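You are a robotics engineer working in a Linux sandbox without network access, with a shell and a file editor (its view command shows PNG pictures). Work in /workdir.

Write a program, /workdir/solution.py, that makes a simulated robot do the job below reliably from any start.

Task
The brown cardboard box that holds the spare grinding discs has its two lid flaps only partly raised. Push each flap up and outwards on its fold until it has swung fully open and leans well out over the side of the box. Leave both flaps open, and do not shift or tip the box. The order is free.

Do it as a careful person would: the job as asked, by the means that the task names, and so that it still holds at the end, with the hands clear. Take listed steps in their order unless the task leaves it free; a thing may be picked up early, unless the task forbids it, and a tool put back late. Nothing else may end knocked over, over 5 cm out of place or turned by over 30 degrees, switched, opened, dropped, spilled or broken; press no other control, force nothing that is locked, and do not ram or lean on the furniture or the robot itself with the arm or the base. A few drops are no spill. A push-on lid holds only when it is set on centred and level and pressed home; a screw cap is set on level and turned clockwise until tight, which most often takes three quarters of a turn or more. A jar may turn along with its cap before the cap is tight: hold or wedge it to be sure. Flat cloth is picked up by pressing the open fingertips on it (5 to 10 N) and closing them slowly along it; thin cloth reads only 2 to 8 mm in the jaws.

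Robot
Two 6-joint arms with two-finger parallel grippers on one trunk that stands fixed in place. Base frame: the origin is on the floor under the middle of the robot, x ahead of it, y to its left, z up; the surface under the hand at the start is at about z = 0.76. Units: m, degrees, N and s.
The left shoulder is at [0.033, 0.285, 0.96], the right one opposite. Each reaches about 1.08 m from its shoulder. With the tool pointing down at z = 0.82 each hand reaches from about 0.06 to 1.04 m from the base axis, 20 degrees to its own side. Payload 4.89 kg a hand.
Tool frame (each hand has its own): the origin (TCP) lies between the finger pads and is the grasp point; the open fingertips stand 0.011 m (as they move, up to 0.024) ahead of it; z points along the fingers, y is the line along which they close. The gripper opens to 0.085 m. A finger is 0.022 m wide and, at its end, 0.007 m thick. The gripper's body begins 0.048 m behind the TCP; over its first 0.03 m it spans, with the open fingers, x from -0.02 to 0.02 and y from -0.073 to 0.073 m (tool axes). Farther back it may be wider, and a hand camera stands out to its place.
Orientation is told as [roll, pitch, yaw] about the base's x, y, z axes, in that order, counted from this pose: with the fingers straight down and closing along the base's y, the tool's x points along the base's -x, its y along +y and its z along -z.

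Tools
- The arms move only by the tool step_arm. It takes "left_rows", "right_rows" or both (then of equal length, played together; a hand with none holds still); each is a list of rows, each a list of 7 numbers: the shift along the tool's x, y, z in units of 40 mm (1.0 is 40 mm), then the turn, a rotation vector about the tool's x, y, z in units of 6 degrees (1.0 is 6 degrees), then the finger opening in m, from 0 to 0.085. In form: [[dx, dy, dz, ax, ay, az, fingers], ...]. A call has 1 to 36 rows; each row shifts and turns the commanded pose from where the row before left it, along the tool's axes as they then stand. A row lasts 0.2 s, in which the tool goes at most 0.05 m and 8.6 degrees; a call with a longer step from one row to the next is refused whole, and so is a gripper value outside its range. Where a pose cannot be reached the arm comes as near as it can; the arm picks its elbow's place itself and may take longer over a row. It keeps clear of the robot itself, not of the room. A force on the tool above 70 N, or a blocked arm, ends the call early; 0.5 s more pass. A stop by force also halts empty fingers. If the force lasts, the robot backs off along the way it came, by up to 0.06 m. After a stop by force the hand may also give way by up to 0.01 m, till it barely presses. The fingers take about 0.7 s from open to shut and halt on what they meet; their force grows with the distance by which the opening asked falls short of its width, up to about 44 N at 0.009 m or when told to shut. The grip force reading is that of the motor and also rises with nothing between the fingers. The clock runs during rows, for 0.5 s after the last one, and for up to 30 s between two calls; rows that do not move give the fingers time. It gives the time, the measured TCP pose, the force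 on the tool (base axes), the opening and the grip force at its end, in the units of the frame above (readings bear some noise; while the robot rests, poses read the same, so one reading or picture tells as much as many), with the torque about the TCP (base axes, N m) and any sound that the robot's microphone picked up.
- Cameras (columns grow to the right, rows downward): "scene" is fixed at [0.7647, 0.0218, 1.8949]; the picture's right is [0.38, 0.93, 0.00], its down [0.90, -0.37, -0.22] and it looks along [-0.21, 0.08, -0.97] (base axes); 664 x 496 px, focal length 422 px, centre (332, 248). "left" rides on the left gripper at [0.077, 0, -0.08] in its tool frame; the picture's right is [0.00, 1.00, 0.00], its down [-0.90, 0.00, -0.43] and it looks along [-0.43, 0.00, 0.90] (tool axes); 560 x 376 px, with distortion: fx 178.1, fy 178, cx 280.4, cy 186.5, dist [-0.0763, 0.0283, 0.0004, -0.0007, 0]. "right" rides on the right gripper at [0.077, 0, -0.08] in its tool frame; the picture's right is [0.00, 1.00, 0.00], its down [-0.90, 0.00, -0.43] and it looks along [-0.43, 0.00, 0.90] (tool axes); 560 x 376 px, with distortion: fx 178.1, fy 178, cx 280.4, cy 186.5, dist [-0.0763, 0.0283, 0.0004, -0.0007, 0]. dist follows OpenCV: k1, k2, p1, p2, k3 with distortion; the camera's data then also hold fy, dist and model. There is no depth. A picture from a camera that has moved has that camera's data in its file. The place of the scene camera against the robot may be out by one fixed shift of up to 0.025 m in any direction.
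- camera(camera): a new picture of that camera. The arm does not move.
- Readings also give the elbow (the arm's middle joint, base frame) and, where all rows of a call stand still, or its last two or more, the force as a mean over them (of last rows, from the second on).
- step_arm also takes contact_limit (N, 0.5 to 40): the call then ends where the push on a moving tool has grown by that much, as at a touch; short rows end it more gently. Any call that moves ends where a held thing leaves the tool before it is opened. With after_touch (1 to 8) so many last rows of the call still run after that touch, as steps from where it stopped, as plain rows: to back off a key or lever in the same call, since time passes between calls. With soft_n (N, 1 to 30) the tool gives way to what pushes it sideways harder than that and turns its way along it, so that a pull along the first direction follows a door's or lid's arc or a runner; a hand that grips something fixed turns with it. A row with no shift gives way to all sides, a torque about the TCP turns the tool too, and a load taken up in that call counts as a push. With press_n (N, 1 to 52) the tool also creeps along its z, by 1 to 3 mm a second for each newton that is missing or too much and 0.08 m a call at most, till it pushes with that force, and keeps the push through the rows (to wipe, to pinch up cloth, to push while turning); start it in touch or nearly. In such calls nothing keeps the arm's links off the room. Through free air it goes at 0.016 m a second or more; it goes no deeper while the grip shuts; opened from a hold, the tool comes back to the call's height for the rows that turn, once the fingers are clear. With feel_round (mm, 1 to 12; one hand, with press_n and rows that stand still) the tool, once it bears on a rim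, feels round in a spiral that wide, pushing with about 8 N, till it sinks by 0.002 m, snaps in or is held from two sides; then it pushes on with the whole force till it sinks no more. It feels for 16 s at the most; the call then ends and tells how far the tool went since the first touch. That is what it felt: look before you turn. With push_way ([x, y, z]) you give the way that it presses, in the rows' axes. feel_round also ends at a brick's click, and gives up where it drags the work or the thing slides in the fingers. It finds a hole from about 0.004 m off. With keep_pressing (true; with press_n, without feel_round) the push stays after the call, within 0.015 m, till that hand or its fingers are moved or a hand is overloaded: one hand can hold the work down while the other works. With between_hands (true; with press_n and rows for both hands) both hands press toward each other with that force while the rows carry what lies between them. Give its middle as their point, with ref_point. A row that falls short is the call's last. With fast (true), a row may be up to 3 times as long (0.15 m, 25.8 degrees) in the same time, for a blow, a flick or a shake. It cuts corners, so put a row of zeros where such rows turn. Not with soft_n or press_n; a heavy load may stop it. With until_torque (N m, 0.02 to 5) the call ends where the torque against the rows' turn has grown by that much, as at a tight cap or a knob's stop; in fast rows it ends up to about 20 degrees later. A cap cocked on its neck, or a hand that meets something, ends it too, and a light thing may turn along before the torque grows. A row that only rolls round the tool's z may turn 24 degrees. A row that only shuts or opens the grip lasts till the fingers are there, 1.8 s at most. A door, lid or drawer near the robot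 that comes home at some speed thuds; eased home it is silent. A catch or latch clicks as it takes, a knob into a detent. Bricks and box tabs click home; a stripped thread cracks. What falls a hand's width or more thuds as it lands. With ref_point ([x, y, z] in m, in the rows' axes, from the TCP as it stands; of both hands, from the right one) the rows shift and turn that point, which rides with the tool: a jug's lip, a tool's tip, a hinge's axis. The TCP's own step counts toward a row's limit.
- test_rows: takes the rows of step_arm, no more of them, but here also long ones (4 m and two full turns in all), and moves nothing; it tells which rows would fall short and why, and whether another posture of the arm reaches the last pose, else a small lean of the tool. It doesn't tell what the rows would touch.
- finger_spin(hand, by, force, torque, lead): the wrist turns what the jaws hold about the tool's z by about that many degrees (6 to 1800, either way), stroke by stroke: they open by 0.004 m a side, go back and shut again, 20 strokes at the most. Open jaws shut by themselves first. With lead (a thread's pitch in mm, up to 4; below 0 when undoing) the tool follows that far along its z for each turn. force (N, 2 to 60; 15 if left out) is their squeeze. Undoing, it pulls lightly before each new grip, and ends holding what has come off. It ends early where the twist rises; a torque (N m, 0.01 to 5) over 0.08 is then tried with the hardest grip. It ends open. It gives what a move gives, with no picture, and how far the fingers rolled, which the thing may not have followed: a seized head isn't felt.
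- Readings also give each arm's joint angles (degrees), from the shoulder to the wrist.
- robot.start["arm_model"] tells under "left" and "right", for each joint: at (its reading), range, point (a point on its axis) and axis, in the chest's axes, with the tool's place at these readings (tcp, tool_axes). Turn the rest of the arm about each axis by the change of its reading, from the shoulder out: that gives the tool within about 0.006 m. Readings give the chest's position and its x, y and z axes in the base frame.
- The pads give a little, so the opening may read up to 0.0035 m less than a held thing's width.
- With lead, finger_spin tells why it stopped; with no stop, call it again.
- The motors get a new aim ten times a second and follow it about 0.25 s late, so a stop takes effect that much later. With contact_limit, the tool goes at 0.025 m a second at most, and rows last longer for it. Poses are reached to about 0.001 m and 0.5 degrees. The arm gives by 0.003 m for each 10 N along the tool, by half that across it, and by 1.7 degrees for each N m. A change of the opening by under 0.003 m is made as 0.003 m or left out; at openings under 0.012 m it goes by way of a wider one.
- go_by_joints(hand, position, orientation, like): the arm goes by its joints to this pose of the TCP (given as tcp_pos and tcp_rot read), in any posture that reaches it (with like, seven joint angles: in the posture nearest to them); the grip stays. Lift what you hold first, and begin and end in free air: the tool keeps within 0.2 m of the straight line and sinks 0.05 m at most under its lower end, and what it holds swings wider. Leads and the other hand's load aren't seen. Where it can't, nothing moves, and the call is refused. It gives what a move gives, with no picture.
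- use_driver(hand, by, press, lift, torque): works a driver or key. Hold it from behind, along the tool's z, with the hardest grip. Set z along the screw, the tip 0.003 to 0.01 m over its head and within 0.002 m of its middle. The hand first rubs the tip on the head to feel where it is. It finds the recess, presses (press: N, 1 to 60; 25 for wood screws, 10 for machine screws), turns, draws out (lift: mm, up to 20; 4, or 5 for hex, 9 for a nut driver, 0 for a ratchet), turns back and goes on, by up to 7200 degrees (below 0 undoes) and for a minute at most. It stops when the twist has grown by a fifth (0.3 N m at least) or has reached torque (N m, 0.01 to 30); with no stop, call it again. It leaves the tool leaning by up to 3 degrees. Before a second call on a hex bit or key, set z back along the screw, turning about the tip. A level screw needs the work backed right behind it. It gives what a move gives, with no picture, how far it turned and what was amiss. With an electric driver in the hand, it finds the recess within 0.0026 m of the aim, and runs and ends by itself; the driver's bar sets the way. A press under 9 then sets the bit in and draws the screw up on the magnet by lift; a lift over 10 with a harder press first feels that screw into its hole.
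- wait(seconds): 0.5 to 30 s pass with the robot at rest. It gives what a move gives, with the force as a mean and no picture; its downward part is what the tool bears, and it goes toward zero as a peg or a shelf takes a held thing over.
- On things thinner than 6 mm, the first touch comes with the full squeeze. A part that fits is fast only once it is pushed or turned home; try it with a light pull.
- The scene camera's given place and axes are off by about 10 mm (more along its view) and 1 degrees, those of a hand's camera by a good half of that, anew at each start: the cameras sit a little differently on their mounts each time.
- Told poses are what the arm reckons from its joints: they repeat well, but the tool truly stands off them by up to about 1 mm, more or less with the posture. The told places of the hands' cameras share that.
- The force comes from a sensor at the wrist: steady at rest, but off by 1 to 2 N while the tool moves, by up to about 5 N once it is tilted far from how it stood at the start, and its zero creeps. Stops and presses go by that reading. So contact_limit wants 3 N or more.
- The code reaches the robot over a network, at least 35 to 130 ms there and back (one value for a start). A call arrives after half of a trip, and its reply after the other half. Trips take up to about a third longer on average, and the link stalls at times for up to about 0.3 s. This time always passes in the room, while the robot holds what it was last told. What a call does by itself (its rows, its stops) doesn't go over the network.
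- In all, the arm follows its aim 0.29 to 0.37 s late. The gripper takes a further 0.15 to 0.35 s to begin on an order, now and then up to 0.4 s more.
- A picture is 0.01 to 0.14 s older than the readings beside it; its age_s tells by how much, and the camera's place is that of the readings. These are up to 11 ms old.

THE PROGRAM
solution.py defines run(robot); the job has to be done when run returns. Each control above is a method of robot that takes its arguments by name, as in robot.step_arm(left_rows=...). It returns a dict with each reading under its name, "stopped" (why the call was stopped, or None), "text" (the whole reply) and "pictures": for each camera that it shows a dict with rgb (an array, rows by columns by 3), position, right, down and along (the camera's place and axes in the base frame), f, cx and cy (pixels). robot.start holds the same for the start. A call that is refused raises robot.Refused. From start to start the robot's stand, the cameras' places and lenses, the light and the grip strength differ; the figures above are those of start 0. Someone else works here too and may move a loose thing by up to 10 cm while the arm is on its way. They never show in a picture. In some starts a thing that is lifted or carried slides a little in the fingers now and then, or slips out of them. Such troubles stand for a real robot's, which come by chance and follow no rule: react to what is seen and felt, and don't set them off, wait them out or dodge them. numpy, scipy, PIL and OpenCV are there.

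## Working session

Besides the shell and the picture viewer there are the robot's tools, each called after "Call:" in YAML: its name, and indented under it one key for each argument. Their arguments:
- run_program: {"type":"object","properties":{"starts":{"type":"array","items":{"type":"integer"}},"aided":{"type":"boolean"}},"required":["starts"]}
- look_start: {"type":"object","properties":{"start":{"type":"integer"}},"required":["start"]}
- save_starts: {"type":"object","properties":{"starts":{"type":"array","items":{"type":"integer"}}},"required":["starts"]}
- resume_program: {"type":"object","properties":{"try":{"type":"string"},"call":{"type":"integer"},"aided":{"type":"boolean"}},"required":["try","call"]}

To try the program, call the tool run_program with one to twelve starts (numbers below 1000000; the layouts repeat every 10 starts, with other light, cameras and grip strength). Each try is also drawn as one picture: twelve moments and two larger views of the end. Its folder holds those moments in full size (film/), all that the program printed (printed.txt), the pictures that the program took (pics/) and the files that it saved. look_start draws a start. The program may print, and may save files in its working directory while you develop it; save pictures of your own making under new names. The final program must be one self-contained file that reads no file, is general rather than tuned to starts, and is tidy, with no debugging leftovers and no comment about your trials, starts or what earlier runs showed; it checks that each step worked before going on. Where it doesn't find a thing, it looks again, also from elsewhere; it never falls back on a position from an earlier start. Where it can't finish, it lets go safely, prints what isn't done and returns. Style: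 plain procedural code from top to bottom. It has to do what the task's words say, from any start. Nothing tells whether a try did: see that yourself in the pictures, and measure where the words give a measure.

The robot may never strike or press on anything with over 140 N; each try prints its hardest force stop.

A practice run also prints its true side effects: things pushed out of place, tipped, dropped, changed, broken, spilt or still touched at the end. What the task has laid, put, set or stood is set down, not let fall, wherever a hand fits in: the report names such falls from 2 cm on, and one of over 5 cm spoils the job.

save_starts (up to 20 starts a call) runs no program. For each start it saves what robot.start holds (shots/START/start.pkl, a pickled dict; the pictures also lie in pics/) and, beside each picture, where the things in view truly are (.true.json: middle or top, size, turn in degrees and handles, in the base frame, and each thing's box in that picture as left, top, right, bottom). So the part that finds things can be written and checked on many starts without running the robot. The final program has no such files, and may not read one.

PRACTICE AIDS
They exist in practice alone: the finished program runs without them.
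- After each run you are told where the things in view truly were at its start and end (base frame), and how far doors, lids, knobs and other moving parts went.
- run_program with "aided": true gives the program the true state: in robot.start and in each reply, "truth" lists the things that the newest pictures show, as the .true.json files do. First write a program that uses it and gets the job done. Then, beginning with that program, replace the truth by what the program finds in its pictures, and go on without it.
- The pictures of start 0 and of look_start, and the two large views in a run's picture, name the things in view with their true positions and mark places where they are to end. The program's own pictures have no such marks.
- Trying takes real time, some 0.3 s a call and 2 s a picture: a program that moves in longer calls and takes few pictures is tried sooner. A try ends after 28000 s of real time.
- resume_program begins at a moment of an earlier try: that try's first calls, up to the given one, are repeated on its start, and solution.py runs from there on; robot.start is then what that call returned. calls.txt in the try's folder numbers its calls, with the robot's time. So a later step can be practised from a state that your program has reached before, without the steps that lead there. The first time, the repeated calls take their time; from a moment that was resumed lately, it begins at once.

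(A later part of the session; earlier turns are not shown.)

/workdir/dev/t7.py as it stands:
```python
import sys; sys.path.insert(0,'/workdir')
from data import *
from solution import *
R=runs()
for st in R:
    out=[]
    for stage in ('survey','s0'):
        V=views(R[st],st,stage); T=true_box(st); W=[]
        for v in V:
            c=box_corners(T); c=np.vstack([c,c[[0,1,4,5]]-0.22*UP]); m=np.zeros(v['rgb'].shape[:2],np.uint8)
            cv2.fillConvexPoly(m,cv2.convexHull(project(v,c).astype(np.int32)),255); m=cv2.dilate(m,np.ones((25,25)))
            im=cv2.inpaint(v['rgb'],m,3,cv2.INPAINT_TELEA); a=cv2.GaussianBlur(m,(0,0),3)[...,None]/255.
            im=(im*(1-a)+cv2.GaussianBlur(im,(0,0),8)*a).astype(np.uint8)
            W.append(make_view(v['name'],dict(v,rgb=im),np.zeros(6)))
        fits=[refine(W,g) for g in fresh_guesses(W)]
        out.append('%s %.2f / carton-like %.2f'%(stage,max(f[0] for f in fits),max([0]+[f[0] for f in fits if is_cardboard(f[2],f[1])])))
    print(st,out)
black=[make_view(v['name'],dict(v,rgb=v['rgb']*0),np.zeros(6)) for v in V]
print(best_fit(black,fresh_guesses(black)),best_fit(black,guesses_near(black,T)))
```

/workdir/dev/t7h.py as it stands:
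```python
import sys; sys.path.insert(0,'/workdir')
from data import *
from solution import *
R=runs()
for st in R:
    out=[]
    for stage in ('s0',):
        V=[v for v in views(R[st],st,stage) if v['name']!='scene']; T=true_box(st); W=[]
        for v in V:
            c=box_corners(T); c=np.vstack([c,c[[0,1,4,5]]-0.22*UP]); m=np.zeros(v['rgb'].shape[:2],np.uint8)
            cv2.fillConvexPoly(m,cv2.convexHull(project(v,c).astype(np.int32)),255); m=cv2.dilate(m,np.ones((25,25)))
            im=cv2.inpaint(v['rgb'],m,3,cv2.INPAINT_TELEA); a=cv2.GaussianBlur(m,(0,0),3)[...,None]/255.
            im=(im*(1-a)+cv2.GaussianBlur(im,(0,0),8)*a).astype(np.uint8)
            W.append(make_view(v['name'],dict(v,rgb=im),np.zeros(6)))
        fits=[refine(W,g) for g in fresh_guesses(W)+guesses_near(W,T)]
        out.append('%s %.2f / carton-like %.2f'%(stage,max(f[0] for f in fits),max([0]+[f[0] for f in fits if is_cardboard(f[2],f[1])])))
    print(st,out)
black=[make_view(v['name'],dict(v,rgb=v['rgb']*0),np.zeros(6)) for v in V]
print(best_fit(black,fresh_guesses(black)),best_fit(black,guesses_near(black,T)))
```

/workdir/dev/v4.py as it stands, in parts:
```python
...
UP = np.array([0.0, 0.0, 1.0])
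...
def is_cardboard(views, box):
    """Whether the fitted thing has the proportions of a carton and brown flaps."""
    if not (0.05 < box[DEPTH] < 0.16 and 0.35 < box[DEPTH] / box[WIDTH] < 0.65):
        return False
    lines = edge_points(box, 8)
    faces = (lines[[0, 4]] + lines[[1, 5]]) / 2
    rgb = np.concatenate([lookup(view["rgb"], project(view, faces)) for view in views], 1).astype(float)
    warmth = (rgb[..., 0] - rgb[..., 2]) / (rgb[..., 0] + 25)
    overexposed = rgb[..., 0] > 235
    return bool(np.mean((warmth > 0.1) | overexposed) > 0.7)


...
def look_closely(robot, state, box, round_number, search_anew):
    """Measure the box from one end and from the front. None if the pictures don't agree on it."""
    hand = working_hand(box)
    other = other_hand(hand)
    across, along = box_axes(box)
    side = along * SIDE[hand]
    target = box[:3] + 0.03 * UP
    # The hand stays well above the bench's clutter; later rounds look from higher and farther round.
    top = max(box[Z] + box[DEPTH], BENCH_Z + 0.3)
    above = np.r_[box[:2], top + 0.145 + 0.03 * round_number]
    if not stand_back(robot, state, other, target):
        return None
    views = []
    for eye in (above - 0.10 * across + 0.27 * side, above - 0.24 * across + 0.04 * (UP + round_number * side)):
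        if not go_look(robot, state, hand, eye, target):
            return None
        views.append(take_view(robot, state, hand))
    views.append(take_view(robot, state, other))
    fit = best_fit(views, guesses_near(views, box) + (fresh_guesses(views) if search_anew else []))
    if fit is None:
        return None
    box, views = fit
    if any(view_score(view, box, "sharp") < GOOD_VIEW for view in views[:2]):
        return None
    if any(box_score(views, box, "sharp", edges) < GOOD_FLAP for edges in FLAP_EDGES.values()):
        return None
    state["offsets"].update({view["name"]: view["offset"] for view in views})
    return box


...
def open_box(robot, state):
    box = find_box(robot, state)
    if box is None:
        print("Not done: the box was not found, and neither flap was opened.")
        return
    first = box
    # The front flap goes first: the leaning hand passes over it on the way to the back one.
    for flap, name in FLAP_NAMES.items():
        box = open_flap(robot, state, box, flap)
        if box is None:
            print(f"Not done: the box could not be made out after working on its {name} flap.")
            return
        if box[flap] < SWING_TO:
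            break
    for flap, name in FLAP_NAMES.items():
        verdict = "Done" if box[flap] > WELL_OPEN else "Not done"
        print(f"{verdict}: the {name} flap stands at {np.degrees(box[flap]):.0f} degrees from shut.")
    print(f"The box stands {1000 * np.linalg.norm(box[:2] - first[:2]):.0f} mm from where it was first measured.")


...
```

```bash
cd /workdir && cp dev/v4.py dev/v5.py && python3 - <<'EOF'
p='dev/v5.py'
s=open(p).read()
def rep(a,b):
    global s
    assert s.count(a)==1,(a,s.count(a))
    s=s.replace(a,b)
rep('''    overexposed = rgb[..., 0] > 235
    return bool(np.mean((warmth > 0.1) | overexposed) > 0.7)
''','''    washed_out = rgb[..., 0] > 200
    return bool(np.mean((warmth > 0.08) | washed_out) > 0.7)
''')
rep('''    for eye in (above - 0.10 * across + 0.27 * side, above - 0.24 * across + 0.04 * (UP + round_number * side)):
''','''    from_end = above - 0.10 * across + 0.27 * side
    from_front = above - 0.24 * across + 0.04 * (UP + round_number * side)
    for eye in (from_end, from_front):
''')
rep('''    print(f"The box stands {1000 * np.linalg.norm(box[:2] - first[:2]):.0f} mm from where it was first measured.")
''','''    shift = np.linalg.norm(box[:2] - first[:2])
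    print(f"The box stands {1000 * shift:.0f} mm from where it was first measured.")
''')
open(p,'w').write(s)
EOF
cp dev/v5.py solution.py; diff dev/v4.py dev/v5.py; cd dev; export OMP_NUM_THREADS=1 OPENBLAS_NUM_THREADS=1
(python3 t7.py > o7a.txt 2>&1 & python3 t7h.py > o7.txt 2>&1; wait); paste o7a.txt o7.txt
```

```text
202,203c202,203
<     overexposed = rgb[..., 0] > 235
<     return bool(np.mean((warmth > 0.1) | overexposed) > 0.7)
---
>     washed_out = rgb[..., 0] > 200
>     return bool(np.mean((warmth > 0.08) | washed_out) > 0.7)
435c435,437
<     for eye in (above - 0.10 * across + 0.27 * side, above - 0.24 * across + 0.04 * (UP + round_number * side)):
---
>     from_end = above - 0.10 * across + 0.27 * side
>     from_front = above - 0.24 * across + 0.04 * (UP + round_number * side)
>     for eye in (from_end, from_front):
588c590,591
<     print(f"The box stands {1000 * np.linalg.norm(box[:2] - first[:2]):.0f} mm from where it was first measured.")
---
>     shift = np.linalg.norm(box[:2] - first[:2])
>     print(f"The box stands {1000 * shift:.0f} mm from where it was first measured.")
1 ['survey 0.38 / carton-like 0.38', 's0 0.29 / carton-like 0.29']	1 ['s0 0.32 / carton-like 0.32']
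2 ['survey 0.37 / carton-like 0.37', 's0 0.24 / carton-like 0.24']	2 ['s0 0.26 / carton-like 0.26']
10 ['survey 0.37 / carton-like 0.37', 's0 0.26 / carton-like 0.26']	10 ['s0 0.27 / carton-like 0.27']
14 ['survey 0.37 / carton-like 0.31', 's0 0.26 / carton-like 0.26']	14 ['s0 0.33 / carton-like 0.33']
17 ['survey 0.38 / carton-like 0.38', 's0 0.35 / carton-like 0.35']	17 ['s0 0.36 / carton-like 0.36']
18 ['survey 0.30 / carton-like 0.30', 's0 0.23 / carton-like 0.19']	18 ['s0 0.26 / carton-like 0.24']
3 ['survey 0.35 / carton-like 0.34', 's0 0.26 / carton-like 0.26']	3 ['s0 0.26 / carton-like 0.24']
4 ['survey 0.36 / carton-like 0.36', 's0 0.32 / carton-like 0.32']	4 ['s0 0.31 / carton-like 0.31']
5 ['survey 0.37 / carton-like 0.37', 's0 0.26 / carton-like 0.26']	5 ['s0 0.27 / carton-like 0.23']
7 ['survey 0.44 / carton-like 0.44', 's0 0.31 / carton-like 0.31']	7 ['s0 0.27 / carton-like 0.27']
None None	None None
```

Call:
run_program:
  starts: [50130,61241,72352,83463,94574,105685,216796,327807,438918,549029,650135,761247]

```text
start 50130: the program ran to its end; ended at 81 s after 44 calls; force stops 0; side effects: none; picture: runs/017_start50130/film.png
truly, at the start (base frame, m): front box flap middle [0.744, 0.081, 1.02], turned to 60.0 degrees (shut 0.0, open 150.0); back box flap middle [0.888, 0.064, 1.02], turned to 60.0 degrees (shut 0.0, open 150.0); spindle lock button middle [0.439, 0.071, 0.844], slid to -0.0 (shut 0.0, open 0.003); bench grinder switch middle [0.441, -0.076, 0.888], turned to 0.0 degrees (shut 0.0, open 60.0); drill torque collar middle [0.468, 0.213, 0.79], turned to 0.0 degrees (shut 0.0, open 120.0); drill trigger middle [0.419, 0.266, 0.793], slid to -0.0 (shut 0.0, open 0.008); drill chuck middle [0.471,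 0.179, 0.79], turned to 0.0 degrees (shut 0.0, open 360.0); electric drill middle [0.392, 0.3, 0.797], turned -90.0 degrees; grinding wheel middle [0.39, -0.24, 0.868], turned to 0.0 degrees (shut 0.0, open 360.0); angle grinder switch middle [0.358, 0.12, 0.817], slid to -0.0 (shut 0.0, open 0.009)
truly, at the end (base frame, m): front box flap middle [0.682, 0.088, 1.002], turned to 150.0 degrees (shut 0.0, open 150.0); back box flap middle [0.951, 0.057, 1.002], turned to 150.0 degrees (shut 0.0, open 150.0)
truly, parts that move: front box flap turns from 0 (shut) to 150 (open) degrees: 60 at the start, 60 to 150 on the way, 150 at the end; back box flap turns from 0 (shut) to 150 (open) degrees: 60 at the start, 59.8 to 150 on the way, 150 at the end; spindle lock button slides from 0 (shut) to 3 (open) mm: -0 at the start, -0 to -0 on the way, -0 at the end; bench grinder switch turns from 0 (shut) to 60 (open) degrees: 0 at the start, 0 to 0 on the way, 0 at the end; drill torque collar turns from 0 (shut) to 120 (open) degrees: 0 at the start, 0 to 0 on the way, 0 at the end; drill trigger slides from 0 (shut) to 8 (open) mm: -0 at the start, -0 to -0 on the way, -0 at the end; drill chuck turns from 0 (shut) to 360 (open) degrees: 0 at the start, 0 to 0 on the way, 0 at the end; grinding wheel turns from 0 (shut) to 360 (open) degrees: 0 at the start, 0 to 0 on the way, 0 at the end
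Done: the front flap stands at 150 degrees from shut.
Done: the back flap stands at 150 degrees from shut.
The box stands 3 mm from where it was first measured.

start 61241: the program ran to its end; ended at 78 s after 45 calls; force stops 0; side effects: none; picture: runs/017_start61241/film.png
truly, at the start (base frame, m): front box flap middle [0.744, -0.019, 1.02], turned to 60.0 degrees (shut 0.0, open 150.0); back box flap middle [0.888, -0.036, 1.02], turned to 60.0 degrees (shut 0.0, open 150.0); bench grinder switch middle [0.441, -0.176, 0.888], turned to 0.0 degrees (shut 0.0, open 60.0)
truly, at the end (base frame, m): front box flap middle [0.682, -0.012, 1.002], turned to 150.0 degrees (shut 0.0, open 150.0); back box flap middle [0.95, -0.043, 1.002], turned to 150.0 degrees (shut 0.0, open 150.0)
truly, parts that move: front box flap turns from 0 (shut) to 150 (open) degrees: 60 at the start, 60 to 150 on the way, 150 at the end; back box flap turns from 0 (shut) to 150 (open) degrees: 60 at the start, 59.8 to 150 on the way, 150 at the end; bench grinder switch turns from 0 (shut) to 60 (open) degrees: 0 at the start, 0 to 0 on the way, 0 at the end; spindle lock button slides from 0 (shut) to 3 (open) mm: -0 at the start, -0 to -0 on the way, -0 at the end; drill chuck turns from 0 (shut) to 360 (open) degrees: 0 at the start, 0 to 0 on the way, 0 at the end; grinding disc turns from 0 (shut) to 360 (open) degrees: -0 at the start, -0 to -0 on the way, -0 at the end; drill torque collar turns from 0 (shut) to 120 (open) degrees: 0 at the start, 0 to 0 on the way, 0 at the end
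Done: the front flap stands at 150 degrees from shut.
Done: the back flap stands at 149 degrees from shut.
The box stands 4 mm from where it was first measured.

start 72352: the program ran to its end; ended at 80 s after 46 calls; force stops 0; side effects: none; picture: runs/017_start72352/film.png
truly, at the start (base frame, m): front box flap middle [0.744, 0.031, 1.02], turned to 60.0 degrees (shut 0.0, open 150.0); back box flap middle [0.888, 0.014, 1.02], turned to 60.0 degrees (shut 0.0, open 150.0); bench grinder switch middle [0.441, -0.126, 0.888], turned to 0.0 degrees (shut 0.0, open 60.0); spindle lock button middle [0.439, 0.021, 0.844], slid to -0.0 (shut 0.0, open 0.003); grinding wheel middle [0.39, -0.29, 0.868], turned to 0.0 degrees (shut 0.0, open 360.0); drill trigger middle [0.419, 0.216, 0.793], slid to -0.0 (shut 0.0, open 0.008); drill torque collar middle [0.468, 0.163, 0.79], turned to 0.0 degrees (shut 0.0, open 120.0)
truly, at the end (base frame, m): front box flap middle [0.682, 0.038, 1.002], turned to 150.0 degrees (shut 0.0, open 150.0); back box flap middle [0.95, 0.007, 1.002], turned to 150.0 degrees (shut 0.0, open 150.0)
truly, parts that move: front box flap turns from 0 (shut) to 150 (open) degrees: 60 at the start, 60 to 150 on the way, 150 at the end; back box flap turns from 0 (shut) to 150 (open) degrees: 60 at the start, 59.8 to 150 on the way, 150 at the end; bench grinder switch turns from 0 (shut) to 60 (open) degrees: 0 at the start, 0 to 0 on the way, 0 at the end; spindle lock button slides from 0 (shut) to 3 (open) mm: -0 at the start, -0 to -0 on the way, -0 at the end; grinding wheel turns from 0 (shut) to 360 (open) degrees: 0 at the start, 0 to 0 on the way, 0 at the end; drill trigger slides from 0 (shut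) to 8 (open) mm: -0 at the start, -0 to -0 on the way, -0 at the end; drill torque collar turns from 0 (shut) to 120 (open) degrees: 0 at the start, 0 to 0 on the way, 0 at the end; drill chuck turns from 0 (shut) to 360 (open) degrees: 0 at the start, 0 to 0 on the way, 0 at the end
Done: the front flap stands at 149 degrees from shut.
Done: the back flap stands at 153 degrees from shut.
The box stands 4 mm from where it was first measured.

start 83463: the program ran to its end; ended at 80 s after 44 calls; force stops 0; side effects: none; picture: runs/017_start83463/film.png
truly, at the start (base frame, m): front box flap middle [0.744, 0.081, 1.02], turned to 60.0 degrees (shut 0.0, open 150.0); back box flap middle [0.888, 0.064, 1.02], turned to 60.0 degrees (shut 0.0, open 150.0); drill direction switch middle [0.445, 0.282, 0.809], slid to 0.0 (shut 0.0, open 0.005); bench grinder switch middle [0.441, -0.076, 0.888], turned to 0.0 degrees (shut 0.0, open 60.0); electric drill middle [0.392, 0.3, 0.797], turned -90.0 degrees; drill trigger middle [0.419, 0.266, 0.793], slid to -0.0 (shut 0.0, open 0.008); drill torque collar middle [0.468, 0.213, 0.79], turned to 0.0 degrees (shut 0.0, open 120.0); drill chuck middle [0.471, 0.179, 0.79], turned to 0.0 degrees (shut 0.0, open 360.0)
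truly, at the end (base frame, m): front box flap middle [0.682, 0.088, 1.002], turned to 150.0 degrees (shut 0.0, open 150.0); back box flap middle [0.951, 0.057, 1.002], turned to 150.0 degrees (shut 0.0, open 150.0)
truly, parts that move: front box flap turns from 0 (shut) to 150 (open) degrees: 60 at the start, 60 to 150 on the way, 150 at the end; back box flap turns from 0 (shut) to 150 (open) degrees: 60 at the start, 59.9 to 150 on the way, 150 at the end; drill direction switch slides from 0 (shut) to 5 (open) mm: 0 at the start, 0 to 0 on the way, 0 at the end; bench grinder switch turns from 0 (shut) to 60 (open) degrees: 0 at the start, 0 to 0 on the way, 0 at the end; drill trigger slides from 0 (shut) to 8 (open) mm: -0 at the start, -0 to -0 on the way, -0 at the end; drill torque collar turns from 0 (shut) to 120 (open) degrees: 0 at the start, 0 to 0 on the way, 0 at the end; drill chuck turns from 0 (shut) to 360 (open) degrees: 0 at the start, 0 to 0 on the way, 0 at the end; spindle lock button slides from 0 (shut) to 3 (open) mm: -0 at the start, -0 to -0 on the way, -0 at the end
Done: the front flap stands at 150 degrees from shut.
Done: the back flap stands at 152 degrees from shut.
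The box stands 3 mm from where it was first measured.

start 94574: the program ran to its end; ended at 81 s after 45 calls; force stops 0; side effects: none; picture: runs/017_start94574/film.png
truly, at the start (base frame, m): front box flap middle [0.744, -0.019, 1.02], turned to 60.0 degrees (shut 0.0, open 150.0); back box flap middle [0.888, -0.036, 1.02], turned to 60.0 degrees (shut 0.0, open 150.0); bench grinder switch middle [0.441, -0.176, 0.888], turned to 0.0 degrees (shut 0.0, open 60.0); spindle lock button middle [0.439, -0.029, 0.844], slid to -0.0 (shut 0.0, open 0.003); drill direction switch middle [0.445, 0.182, 0.809], slid to 0.0 (shut 0.0, open 0.005); grinding wheel middle [0.39, -0.34, 0.868], turned to 0.0 degrees (shut 0.0, open 360.0); drill trigger middle [0.419, 0.166, 0.793], slid to -0.0 (shut 0.0, open 0.008); drill torque collar middle [0.468, 0.113, 0.79], turned to 0.0 degrees (shut 0.0, open 120.0); angle grinder switch middle [0.358, 0.02, 0.817], slid to -0.0 (shut 0.0, open 0.009); drill chuck middle [0.471, 0.079, 0.79], turned to 0.0 degrees (shut 0.0, open 360.0); electric drill middle [0.392, 0.2, 0.797], turned -90.0 degrees; bench grinder middle [0.494, -0.317, 0.862], turned -90.0 degrees; angle grinder middle [0.346, -0.067, 0.806], turned -90.0 degrees; left tool rest wing nut middle [0.337, -0.319, 0.826], turned to 0.0 degrees (shut 0.0, open 180.0)
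truly, at the end (base frame, m): front box flap middle [0.682, -0.012, 1.002], turned to 150.0 degrees (shut 0.0, open 150.0); back box flap middle [0.95, -0.043, 1.002], turned to 150.0 degrees (shut 0.0, open 150.0)
truly, parts that move: front box flap turns from 0 (shut) to 150 (open) degrees: 60 at the start, 60 to 150 on the way, 150 at the end; back box flap turns from 0 (shut) to 150 (open) degrees: 60 at the start, 59.8 to 150 on the way, 150 at the end; bench grinder switch turns from 0 (shut) to 60 (open) degrees: 0 at the start, 0 to 0 on the way, 0 at the end; spindle lock button slides from 0 (shut) to 3 (open) mm: -0 at the start, -0 to -0 on the way, -0 at the end; drill direction switch slides from 0 (shut) to 5 (open) mm: 0 at the start, 0 to 0 on the way, 0 at the end; grinding wheel turns from 0 (shut) to 360 (open) degrees: 0 at the start, 0 to 0 on the way, 0 at the end; drill trigger slides from 0 (shut) to 8 (open) mm: -0 at the start, -0 to -0 on the way, -0 at the end; drill torque collar turns from 0 (shut) to 120 (open) degrees: 0 at the start, 0 to 0 on the way, 0 at the end
Done: the front flap stands at 151 degrees from shut.
Done: the back flap stands at 150 degrees from shut.
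The box stands 7 mm from where it was first measured.

start 105685: the program ran to its end; ended at 81 s after 46 calls; force stops 0; side effects: none; picture: runs/017_start105685/film.png
truly, at the start (base frame, m): front box flap middle [0.744, 0.031, 1.02], turned to 60.0 degrees (shut 0.0, open 150.0); back box flap middle [0.888, 0.014, 1.02], turned to 60.0 degrees (shut 0.0, open 150.0); bench grinder switch middle [0.441, -0.126, 0.888], turned to 0.0 degrees (shut 0.0, open 60.0); grinding wheel middle [0.39, -0.29, 0.868], turned to 0.0 degrees (shut 0.0, open 360.0); bench grinder middle [0.494, -0.267, 0.862], turned -90.0 degrees; spindle lock button middle [0.439, 0.021, 0.844], slid to -0.0 (shut 0.0, open 0.003); left tool rest wing nut middle [0.337, -0.269, 0.826], turned to 0.0 degrees (shut 0.0, open 180.0); left tool rest middle [0.337, -0.293, 0.834], turned to 0.0 degrees (shut 0.0, open 20.0); wire wheel middle [0.39, -0.402, 0.868], turned to 0.0 degrees (shut 0.0, open 360.0); electric drill middle [0.392, 0.25, 0.797], turned -90.0 degrees; drill trigger middle [0.419, 0.216, 0.793], slid to -0.0 (shut 0.0, open 0.008); drill torque collar middle [0.468, 0.163, 0.79], turned to 0.0 degrees (shut 0.0, open 120.0); angle grinder middle [0.346, -0.017, 0.806], turned -90.0 degrees
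truly, at the end (base frame, m): front box flap middle [0.681, 0.038, 1.002], turned to 150.0 degrees (shut 0.0, open 150.0); back box flap middle [0.95, 0.007, 1.002], turned to 150.0 degrees (shut 0.0, open 150.0)
truly, parts that move: front box flap turns from 0 (shut) to 150 (open) degrees: 60 at the start, 60 to 150 on the way, 150 at the end; back box flap turns from 0 (shut) to 150 (open) degrees: 60 at the start, 59.8 to 150 on the way, 150 at the end; bench grinder switch turns from 0 (shut) to 60 (open) degrees: 0 at the start, 0 to 0 on the way, 0 at the end; grinding wheel turns from 0 (shut) to 360 (open) degrees: 0 at the start, 0 to 0 on the way, 0 at the end; spindle lock button slides from 0 (shut) to 3 (open) mm: -0 at the start, -0 to -0 on the way, -0 at the end; left tool rest wing nut turns from 0 (shut) to 180 (open) degrees: 0 at the start, 0 to 0 on the way, 0 at the end; left tool rest turns from 0 (shut) to 20 (open) degrees: 0 at the start, 0 to 0 on the way, 0 at the end; wire wheel turns from 0 (shut) to 360 (open) degrees: 0 at the start, 0 to 0 on the way, 0 at the end
Done: the front flap stands at 150 degrees from shut.
Done: the back flap stands at 153 degrees from shut.
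The box stands 3 mm from where it was first measured.

start 216796: the program ran to its end; ended at 79 s after 44 calls; force stops 0; side effects: none; picture: runs/017_start216796/film.png
truly, at the start (base frame, m): front box flap middle [0.744, 0.081, 1.02], turned to 60.0 degrees (shut 0.0, open 150.0); back box flap middle [0.888, 0.064, 1.02], turned to 60.0 degrees (shut 0.0, open 150.0); wet grinder switch middle [0.592, -0.467, 0.972], turned to -0.0 degrees (shut 0.0, open 40.0); bench grinder switch middle [0.441, -0.076, 0.888], turned to 0.0 degrees (shut 0.0, open 60.0); grinding wheel middle [0.39, -0.24, 0.868], turned to 0.0 degrees (shut 0.0, open 360.0); bench grinder middle [0.494, -0.217, 0.862], turned -90.0 degrees; wire wheel middle [0.39, -0.353, 0.868], turned to 0.0 degrees (shut 0.0, open 360.0); left tool rest middle [0.337, -0.243, 0.834], turned to 0.0 degrees (shut 0.0, open 20.0); left tool rest wing nut middle [0.337, -0.219, 0.826], turned to 0.0 degrees (shut 0.0, open 180.0); right tool rest middle [0.337, -0.358, 0.834], turned to 0.0 degrees (shut 0.0, open 20.0)
truly, at the end (base frame, m): front box flap middle [0.682, 0.088, 1.002], turned to 150.0 degrees (shut 0.0, open 150.0); back box flap middle [0.95, 0.057, 1.002], turned to 150.0 degrees (shut 0.0, open 150.0)
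truly, parts that move: front box flap turns from 0 (shut) to 150 (open) degrees: 60 at the start, 60 to 150 on the way, 150 at the end; back box flap turns from 0 (shut) to 150 (open) degrees: 60 at the start, 59.8 to 150 on the way, 150 at the end; wet grinder switch turns from 0 (shut) to 40 (open) degrees: -0 at the start, -0 to -0 on the way, -0 at the end; bench grinder switch turns from 0 (shut) to 60 (open) degrees: 0 at the start, 0 to 0 on the way, 0 at the end; grinding wheel turns from 0 (shut) to 360 (open) degrees: 0 at the start, 0 to 0 on the way, 0 at the end; wire wheel turns from 0 (shut) to 360 (open) degrees: 0 at the start, 0 to 0 on the way, 0 at the end; left tool rest turns from 0 (shut) to 20 (open) degrees: 0 at the start, 0 to 0 on the way, 0 at the end; left tool rest wing nut turns from 0 (shut) to 180 (open) degrees: 0 at the start, 0 to 0 on the way, 0 at the end
Done: the front flap stands at 149 degrees from shut.
Done: the back flap stands at 151 degrees from shut.
The box stands 4 mm from where it was first measured.

start 327807: the program ran to its end; ended at 79 s after 45 calls; force stops 0; side effects: none; picture: runs/017_start327807/film.png
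truly, at the start (base frame, m): front box flap middle [0.744, -0.019, 1.02], turned to 60.0 degrees (shut 0.0, open 150.0); back box flap middle [0.888, -0.036, 1.02], turned to 60.0 degrees (shut 0.0, open 150.0); bench grinder switch middle [0.441, -0.176, 0.888], turned to 0.0 degrees (shut 0.0, open 60.0); grinding wheel middle [0.39, -0.34, 0.868], turned to 0.0 degrees (shut 0.0, open 360.0); spindle lock button middle [0.439, -0.029, 0.844], slid to -0.0 (shut 0.0, open 0.003); drill trigger middle [0.419, 0.166, 0.793], slid to -0.0 (shut 0.0, open 0.008); electric drill middle [0.392, 0.2, 0.797], turned -90.0 degrees; drill torque collar middle [0.468, 0.113, 0.79], turned to 0.0 degrees (shut 0.0, open 120.0); bench grinder middle [0.494, -0.317, 0.862], turned -90.0 degrees; drill chuck middle [0.471, 0.079, 0.79], turned to 0.0 degrees (shut 0.0, open 360.0)
truly, at the end (base frame, m): front box flap middle [0.682, -0.012, 1.002], turned to 150.0 degrees (shut 0.0, open 150.0); back box flap middle [0.95, -0.043, 1.002], turned to 150.0 degrees (shut 0.0, open 150.0)
truly, parts that move: front box flap turns from 0 (shut) to 150 (open) degrees: 60 at the start, 60 to 150 on the way, 150 at the end; back box flap turns from 0 (shut) to 150 (open) degrees: 60 at the start, 59.8 to 150 on the way, 150 at the end; bench grinder switch turns from 0 (shut) to 60 (open) degrees: 0 at the start, 0 to 0 on the way, 0 at the end; grinding wheel turns from 0 (shut) to 360 (open) degrees: 0 at the start, 0 to 0 on the way, 0 at the end; spindle lock button slides from 0 (shut) to 3 (open) mm: -0 at the start, -0 to -0 on the way, -0 at the end; drill trigger slides from 0 (shut) to 8 (open) mm: -0 at the start, -0 to -0 on the way, -0 at the end; drill torque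 collar turns from 0 (shut) to 120 (open) degrees: 0 at the start, 0 to 0 on the way, 0 at the end; drill chuck turns from 0 (shut) to 360 (open) degrees: 0 at the start, 0 to 0 on the way, 0 at the end
Done: the front flap stands at 151 degrees from shut.
Done: the back flap stands at 149 degrees from shut.
The box stands 6 mm from where it was first measured.

start 438918: the program ran to its end; ended at 76 s after 46 calls; force stops 0; side effects: none; picture: runs/017_start438918/film.png
truly, at the start (base frame, m): front box flap middle [0.744, 0.031, 1.02], turned to 60.0 degrees (shut 0.0, open 150.0); back box flap middle [0.888, 0.014, 1.02], turned to 60.0 degrees (shut 0.0, open 150.0); bench grinder switch middle [0.441, -0.126, 0.888], turned to 0.0 degrees (shut 0.0, open 60.0); grinding wheel middle [0.39, -0.29, 0.868], turned to 0.0 degrees (shut 0.0, open 360.0); spindle lock button middle [0.439, 0.021, 0.844], slid to -0.0 (shut 0.0, open 0.003)
truly, at the end (base frame, m): front box flap middle [0.682, 0.038, 1.002], turned to 150.0 degrees (shut 0.0, open 150.0); back box flap middle [0.95, 0.007, 1.002], turned to 150.0 degrees (shut 0.0, open 150.0)
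truly, parts that move: front box flap turns from 0 (shut) to 150 (open) degrees: 60 at the start, 60 to 150 on the way, 150 at the end; back box flap turns from 0 (shut) to 150 (open) degrees: 60 at the start, 59.9 to 150 on the way, 150 at the end; bench grinder switch turns from 0 (shut) to 60 (open) degrees: 0 at the start, 0 to 0 on the way, 0 at the end; grinding wheel turns from 0 (shut) to 360 (open) degrees: 0 at the start, 0 to 0 on the way, 0 at the end; spindle lock button slides from 0 (shut) to 3 (open) mm: -0 at the start, -0 to -0 on the way, -0 at the end; drill chuck turns from 0 (shut) to 360 (open) degrees: 0 at the start, 0 to 0 on the way, 0 at the end; drill torque collar turns from 0 (shut) to 120 (open) degrees: 0 at the start, 0 to 0 on the way, 0 at the end; grinding disc turns from 0 (shut) to 360 (open) degrees: -0 at the start, -0 to -0 on the way, -0 at the end
Done: the front flap stands at 150 degrees from shut.
Done: the back flap stands at 151 degrees from shut.
The box stands 4 mm from where it was first measured.

start 549029: the program ran to its end; ended at 77 s after 44 calls; force stops 0; side effects: none; picture: runs/017_start549029/film.png
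truly, at the start (base frame, m): front box flap middle [0.744, 0.081, 1.02], turned to 60.0 degrees (shut 0.0, open 150.0); back box flap middle [0.888, 0.064, 1.02], turned to 60.0 degrees (shut 0.0, open 150.0); bench grinder switch middle [0.441, -0.076, 0.888], turned to 0.0 degrees (shut 0.0, open 60.0); grinding wheel middle [0.39, -0.24, 0.868], turned to 0.0 degrees (shut 0.0, open 360.0); left tool rest middle [0.337, -0.243, 0.834], turned to 0.0 degrees (shut 0.0, open 20.0); left tool rest wing nut middle [0.337, -0.219, 0.826], turned to 0.0 degrees (shut 0.0, open 180.0); spindle lock button middle [0.439, 0.071, 0.844], slid to -0.0 (shut 0.0, open 0.003)
truly, at the end (base frame, m): front box flap middle [0.682, 0.088, 1.002], turned to 150.0 degrees (shut 0.0, open 150.0); back box flap middle [0.95, 0.057, 1.002], turned to 150.0 degrees (shut 0.0, open 150.0)
truly, parts that move: front box flap turns from 0 (shut) to 150 (open) degrees: 60 at the start, 60 to 150 on the way, 150 at the end; back box flap turns from 0 (shut) to 150 (open) degrees: 60 at the start, 59.9 to 150 on the way, 150 at the end; bench grinder switch turns from 0 (shut) to 60 (open) degrees: 0 at the start, 0 to 0 on the way, 0 at the end; grinding wheel turns from 0 (shut) to 360 (open) degrees: 0 at the start, 0 to 0 on the way, 0 at the end; left tool rest turns from 0 (shut) to 20 (open) degrees: 0 at the start, 0 to 0 on the way, 0 at the end; left tool rest wing nut turns from 0 (shut) to 180 (open) degrees: 0 at the start, 0 to 0 on the way, 0 at the end; spindle lock button slides from 0 (shut) to 3 (open) mm: -0 at the start, -0 to -0 on the way, -0 at the end; drill chuck turns from 0 (shut) to 360 (open) degrees: 0 at the start, 0 to 0 on the way, 0 at the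 end
Done: the front flap stands at 150 degrees from shut.
Done: the back flap stands at 151 degrees from shut.
The box stands 3 mm from where it was first measured.

start 650135: the program ran to its end; ended at 80 s after 46 calls; force stops 0; side effects: none; picture: runs/017_start650135/film.png
truly, at the start (base frame, m): front box flap middle [0.744, 0.031, 1.02], turned to 60.0 degrees (shut 0.0, open 150.0); back box flap middle [0.888, 0.014, 1.02], turned to 60.0 degrees (shut 0.0, open 150.0); bench grinder switch middle [0.441, -0.126, 0.888], turned to 0.0 degrees (shut 0.0, open 60.0); grinding wheel middle [0.39, -0.29, 0.868], turned to 0.0 degrees (shut 0.0, open 360.0)
truly, at the end (base frame, m): front box flap middle [0.682, 0.038, 1.002], turned to 150.0 degrees (shut 0.0, open 150.0); back box flap middle [0.95, 0.007, 1.002], turned to 150.0 degrees (shut 0.0, open 150.0)
truly, parts that move: front box flap turns from 0 (shut) to 150 (open) degrees: 60 at the start, 60 to 150 on the way, 150 at the end; back box flap turns from 0 (shut) to 150 (open) degrees: 60 at the start, 59.9 to 150 on the way, 150 at the end; bench grinder switch turns from 0 (shut) to 60 (open) degrees: 0 at the start, 0 to 0 on the way, 0 at the end; grinding wheel turns from 0 (shut) to 360 (open) degrees: 0 at the start, 0 to 0 on the way, 0 at the end; spindle lock button slides from 0 (shut) to 3 (open) mm: -0 at the start, -0 to -0 on the way, -0 at the end; drill chuck turns from 0 (shut) to 360 (open) degrees: 0 at the start, 0 to 0 on the way, 0 at the end; drill torque collar turns from 0 (shut) to 120 (open) degrees: 0 at the start, 0 to 0 on the way, 0 at the end; grinding disc turns from 0 (shut) to 360 (open) degrees: -0 at the start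, -0 to -0 on the way, -0 at the end
Done: the front flap stands at 151 degrees from shut.
Done: the back flap stands at 153 degrees from shut.
The box stands 6 mm from where it was first measured.

start 761247: the program ran to its end; ended at 82 s after 45 calls; force stops 0; side effects: none; picture: runs/017_start761247/film.png
truly, at the start (base frame, m): front box flap middle [0.744, -0.019, 1.02], turned to 60.0 degrees (shut 0.0, open 150.0); back box flap middle [0.888, -0.036, 1.02], turned to 60.0 degrees (shut 0.0, open 150.0); bench grinder switch middle [0.441, -0.176, 0.888], turned to 0.0 degrees (shut 0.0, open 60.0); grinding wheel middle [0.39, -0.34, 0.868], turned to 0.0 degrees (shut 0.0, open 360.0); bench grinder middle [0.494, -0.317, 0.862], turned -90.0 degrees; spindle lock button middle [0.439, -0.029, 0.844], slid to -0.0 (shut 0.0, open 0.003); drill direction switch middle [0.445, 0.182, 0.809], slid to 0.0 (shut 0.0, open 0.005); wet grinder switch middle [0.592, -0.567, 0.972], turned to -0.0 degrees (shut 0.0, open 40.0); wire wheel middle [0.39, -0.453, 0.868], turned to 0.0 degrees (shut 0.0, open 360.0); angle grinder switch middle [0.358, 0.02, 0.817], slid to -0.0 (shut 0.0, open 0.009); drill torque collar middle [0.468, 0.113, 0.79], turned to 0.0 degrees (shut 0.0, open 120.0); drill trigger middle [0.419, 0.166, 0.793], slid to -0.0 (shut 0.0, open 0.008); drill chuck middle [0.471, 0.079, 0.79], turned to 0.0 degrees (shut 0.0, open 360.0); left tool rest middle [0.337, -0.343, 0.834], turned to 0.0 degrees (shut 0.0, open 20.0); electric drill middle [0.392, 0.2, 0.797], turned -90.0 degrees; left tool rest wing nut middle [0.337, -0.319, 0.826], turned to 0.0 degrees (shut 0.0, open 180.0)
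truly, at the end (base frame, m): front box flap middle [0.682, -0.012, 1.002], turned to 150.0 degrees (shut 0.0, open 150.0); back box flap middle [0.95, -0.043, 1.002], turned to 150.0 degrees (shut 0.0, open 150.0)
truly, parts that move: front box flap turns from 0 (shut) to 150 (open) degrees: 60 at the start, 60 to 150 on the way, 150 at the end; back box flap turns from 0 (shut) to 150 (open) degrees: 60 at the start, 59.8 to 150 on the way, 150 at the end; bench grinder switch turns from 0 (shut) to 60 (open) degrees: 0 at the start, 0 to 0 on the way, 0 at the end; grinding wheel turns from 0 (shut) to 360 (open) degrees: 0 at the start, 0 to 0 on the way, 0 at the end; spindle lock button slides from 0 (shut) to 3 (open) mm: -0 at the start, -0 to -0 on the way, -0 at the end; drill direction switch slides from 0 (shut) to 5 (open) mm: 0 at the start, 0 to 0 on the way, 0 at the end; wet grinder switch turns from 0 (shut) to 40 (open) degrees: -0 at the start, -0 to -0 on the way, -0 at the end; wire wheel turns from 0 (shut) to 360 (open) degrees: 0 at the start, 0 to 0 on the way, 0 at the end
Done: the front flap stands at 150 degrees from shut.
Done: the back flap stands at 147 degrees from shut.
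The box stands 4 mm from where it was first measured.
```

```bash
cd /workdir && python3 - <<'EOF'
from PIL import Image, ImageDraw
import glob
rs=sorted(glob.glob('runs/017_*'))
W=Image.new('RGB',(4*400,3*300))
for i,r in enumerate(rs):
    im=Image.open(sorted(glob.glob(r+'/film/*.png'))[-1]).convert('RGB').resize((400,300),Image.LANCZOS)
    ImageDraw.Draw(im).text((4,4),r.split('start')[-1],fill=(255,255,0))
    W.paste(im,(400*(i%4),300*(i//4)))
W.save('dev/ends.png')
EOF
cmp solution.py runs/017_start50130/solution.py && echo same; grep -nE "truth|open\(|pickle|imwrite|_Log|CASE" solution.py; grep -n "#" solution.py | cut -c1-130
```

```text
same
17:# The robot.
26:# How far each camera may sit off its told place (m) and axes (rad).
29:# A box is nine numbers: the middle of its rim, the direction from the near fold to the far
30:# one, the distance between the folds, their length, the depth of a flap, and the angle of
31:# each flap (0 is shut, pi / 2 is upright).
35:# Pairs of corners: the outline of each flap, then the rim at both ends.
37:FLAP_EDGES = {NEAR: [0, 0, 2, 3], FAR: [4, 4, 6, 7]}  # The long free edge counts twice.
39:# The least edge support (at most 0.6) for the whole fit, in each close view and for each flap.
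42:# Where the left camera stands (the right one mirrors it) and where both look, in a search.
51:# The fingertips reach this far past a flap's edge, which keeps it on the pads, below the wider links.
53:# A flap is swung to this angle, then eased down by at most this much until its stop is felt.
69:# ---------------------------------------------------------------- pictures
80:    # Each pixel holds its edge's doubled normal angle as a vector, longer for more contrast.
133:# ---------------------------------------------------------------- the box model
206:# ---------------------------------------------------------------- finding and fitting the box
343:# ---------------------------------------------------------------- moving the arms
399:    # The pose is given twice, so that the hand has come to rest for a picture.
411:# ---------------------------------------------------------------- looking
429:    # The hand stays well above the bench's clutter; later rounds look from higher and farther round.
483:# ---------------------------------------------------------------- pushing
501:        # The fingertip meets the flap's face.
504:        # The flap leans over the fingertip, and its free edge meets the finger's side.
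545:    # The last stretch is slow and straight down, which has the least leverage to tip the box.
579:    # The front flap goes first: the leaning hand passes over it on the way to the back one.
```

View /workdir/dev/ends.png

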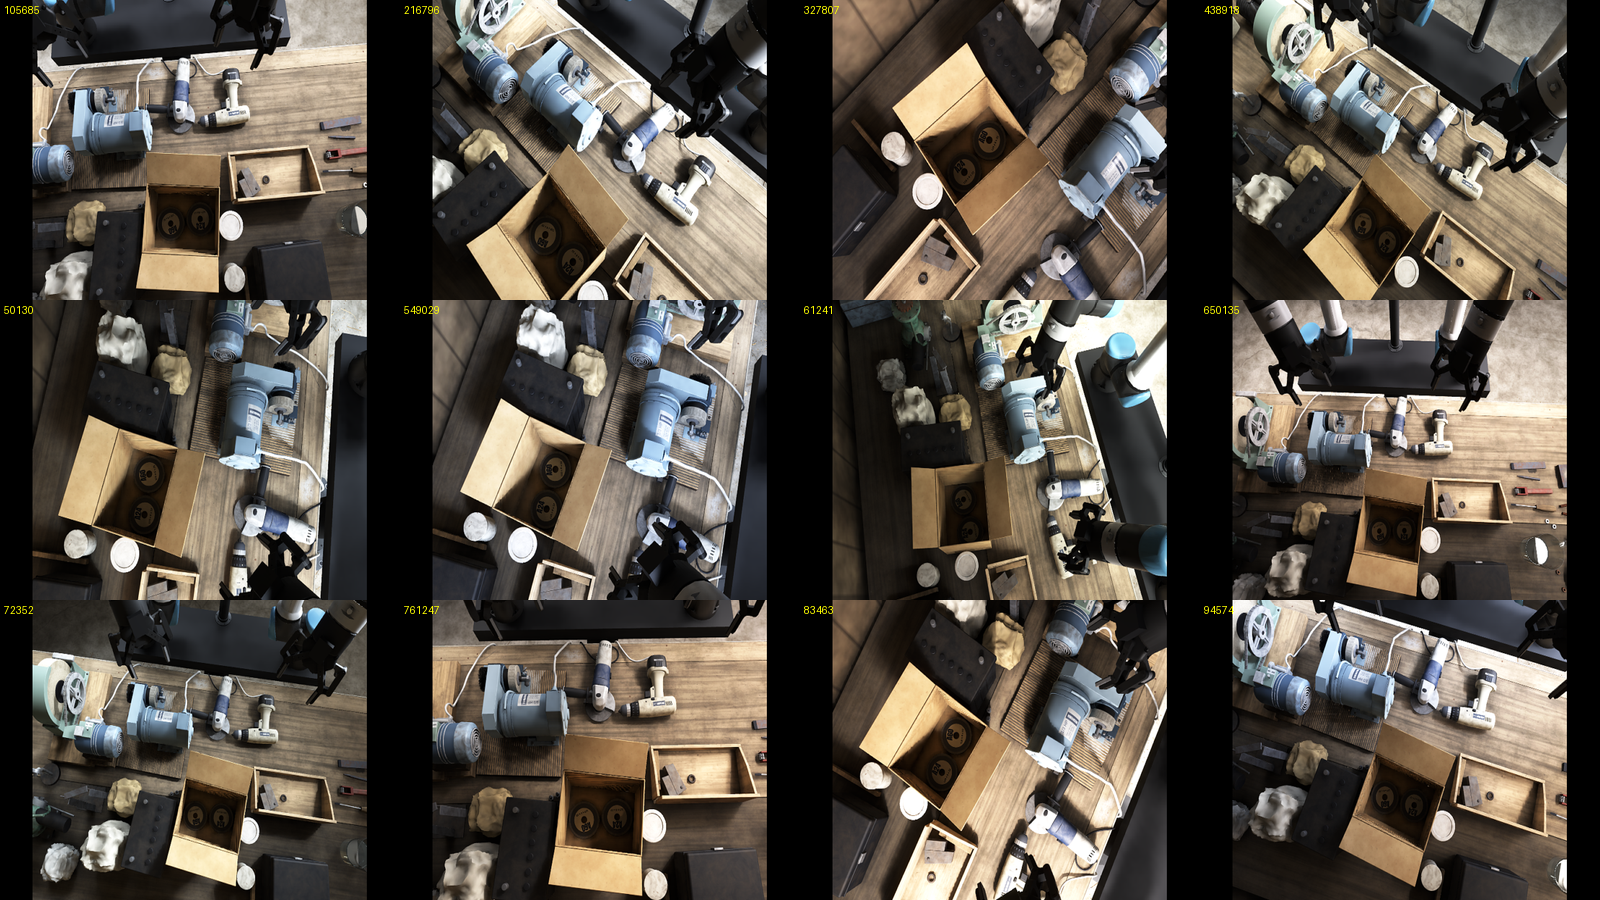

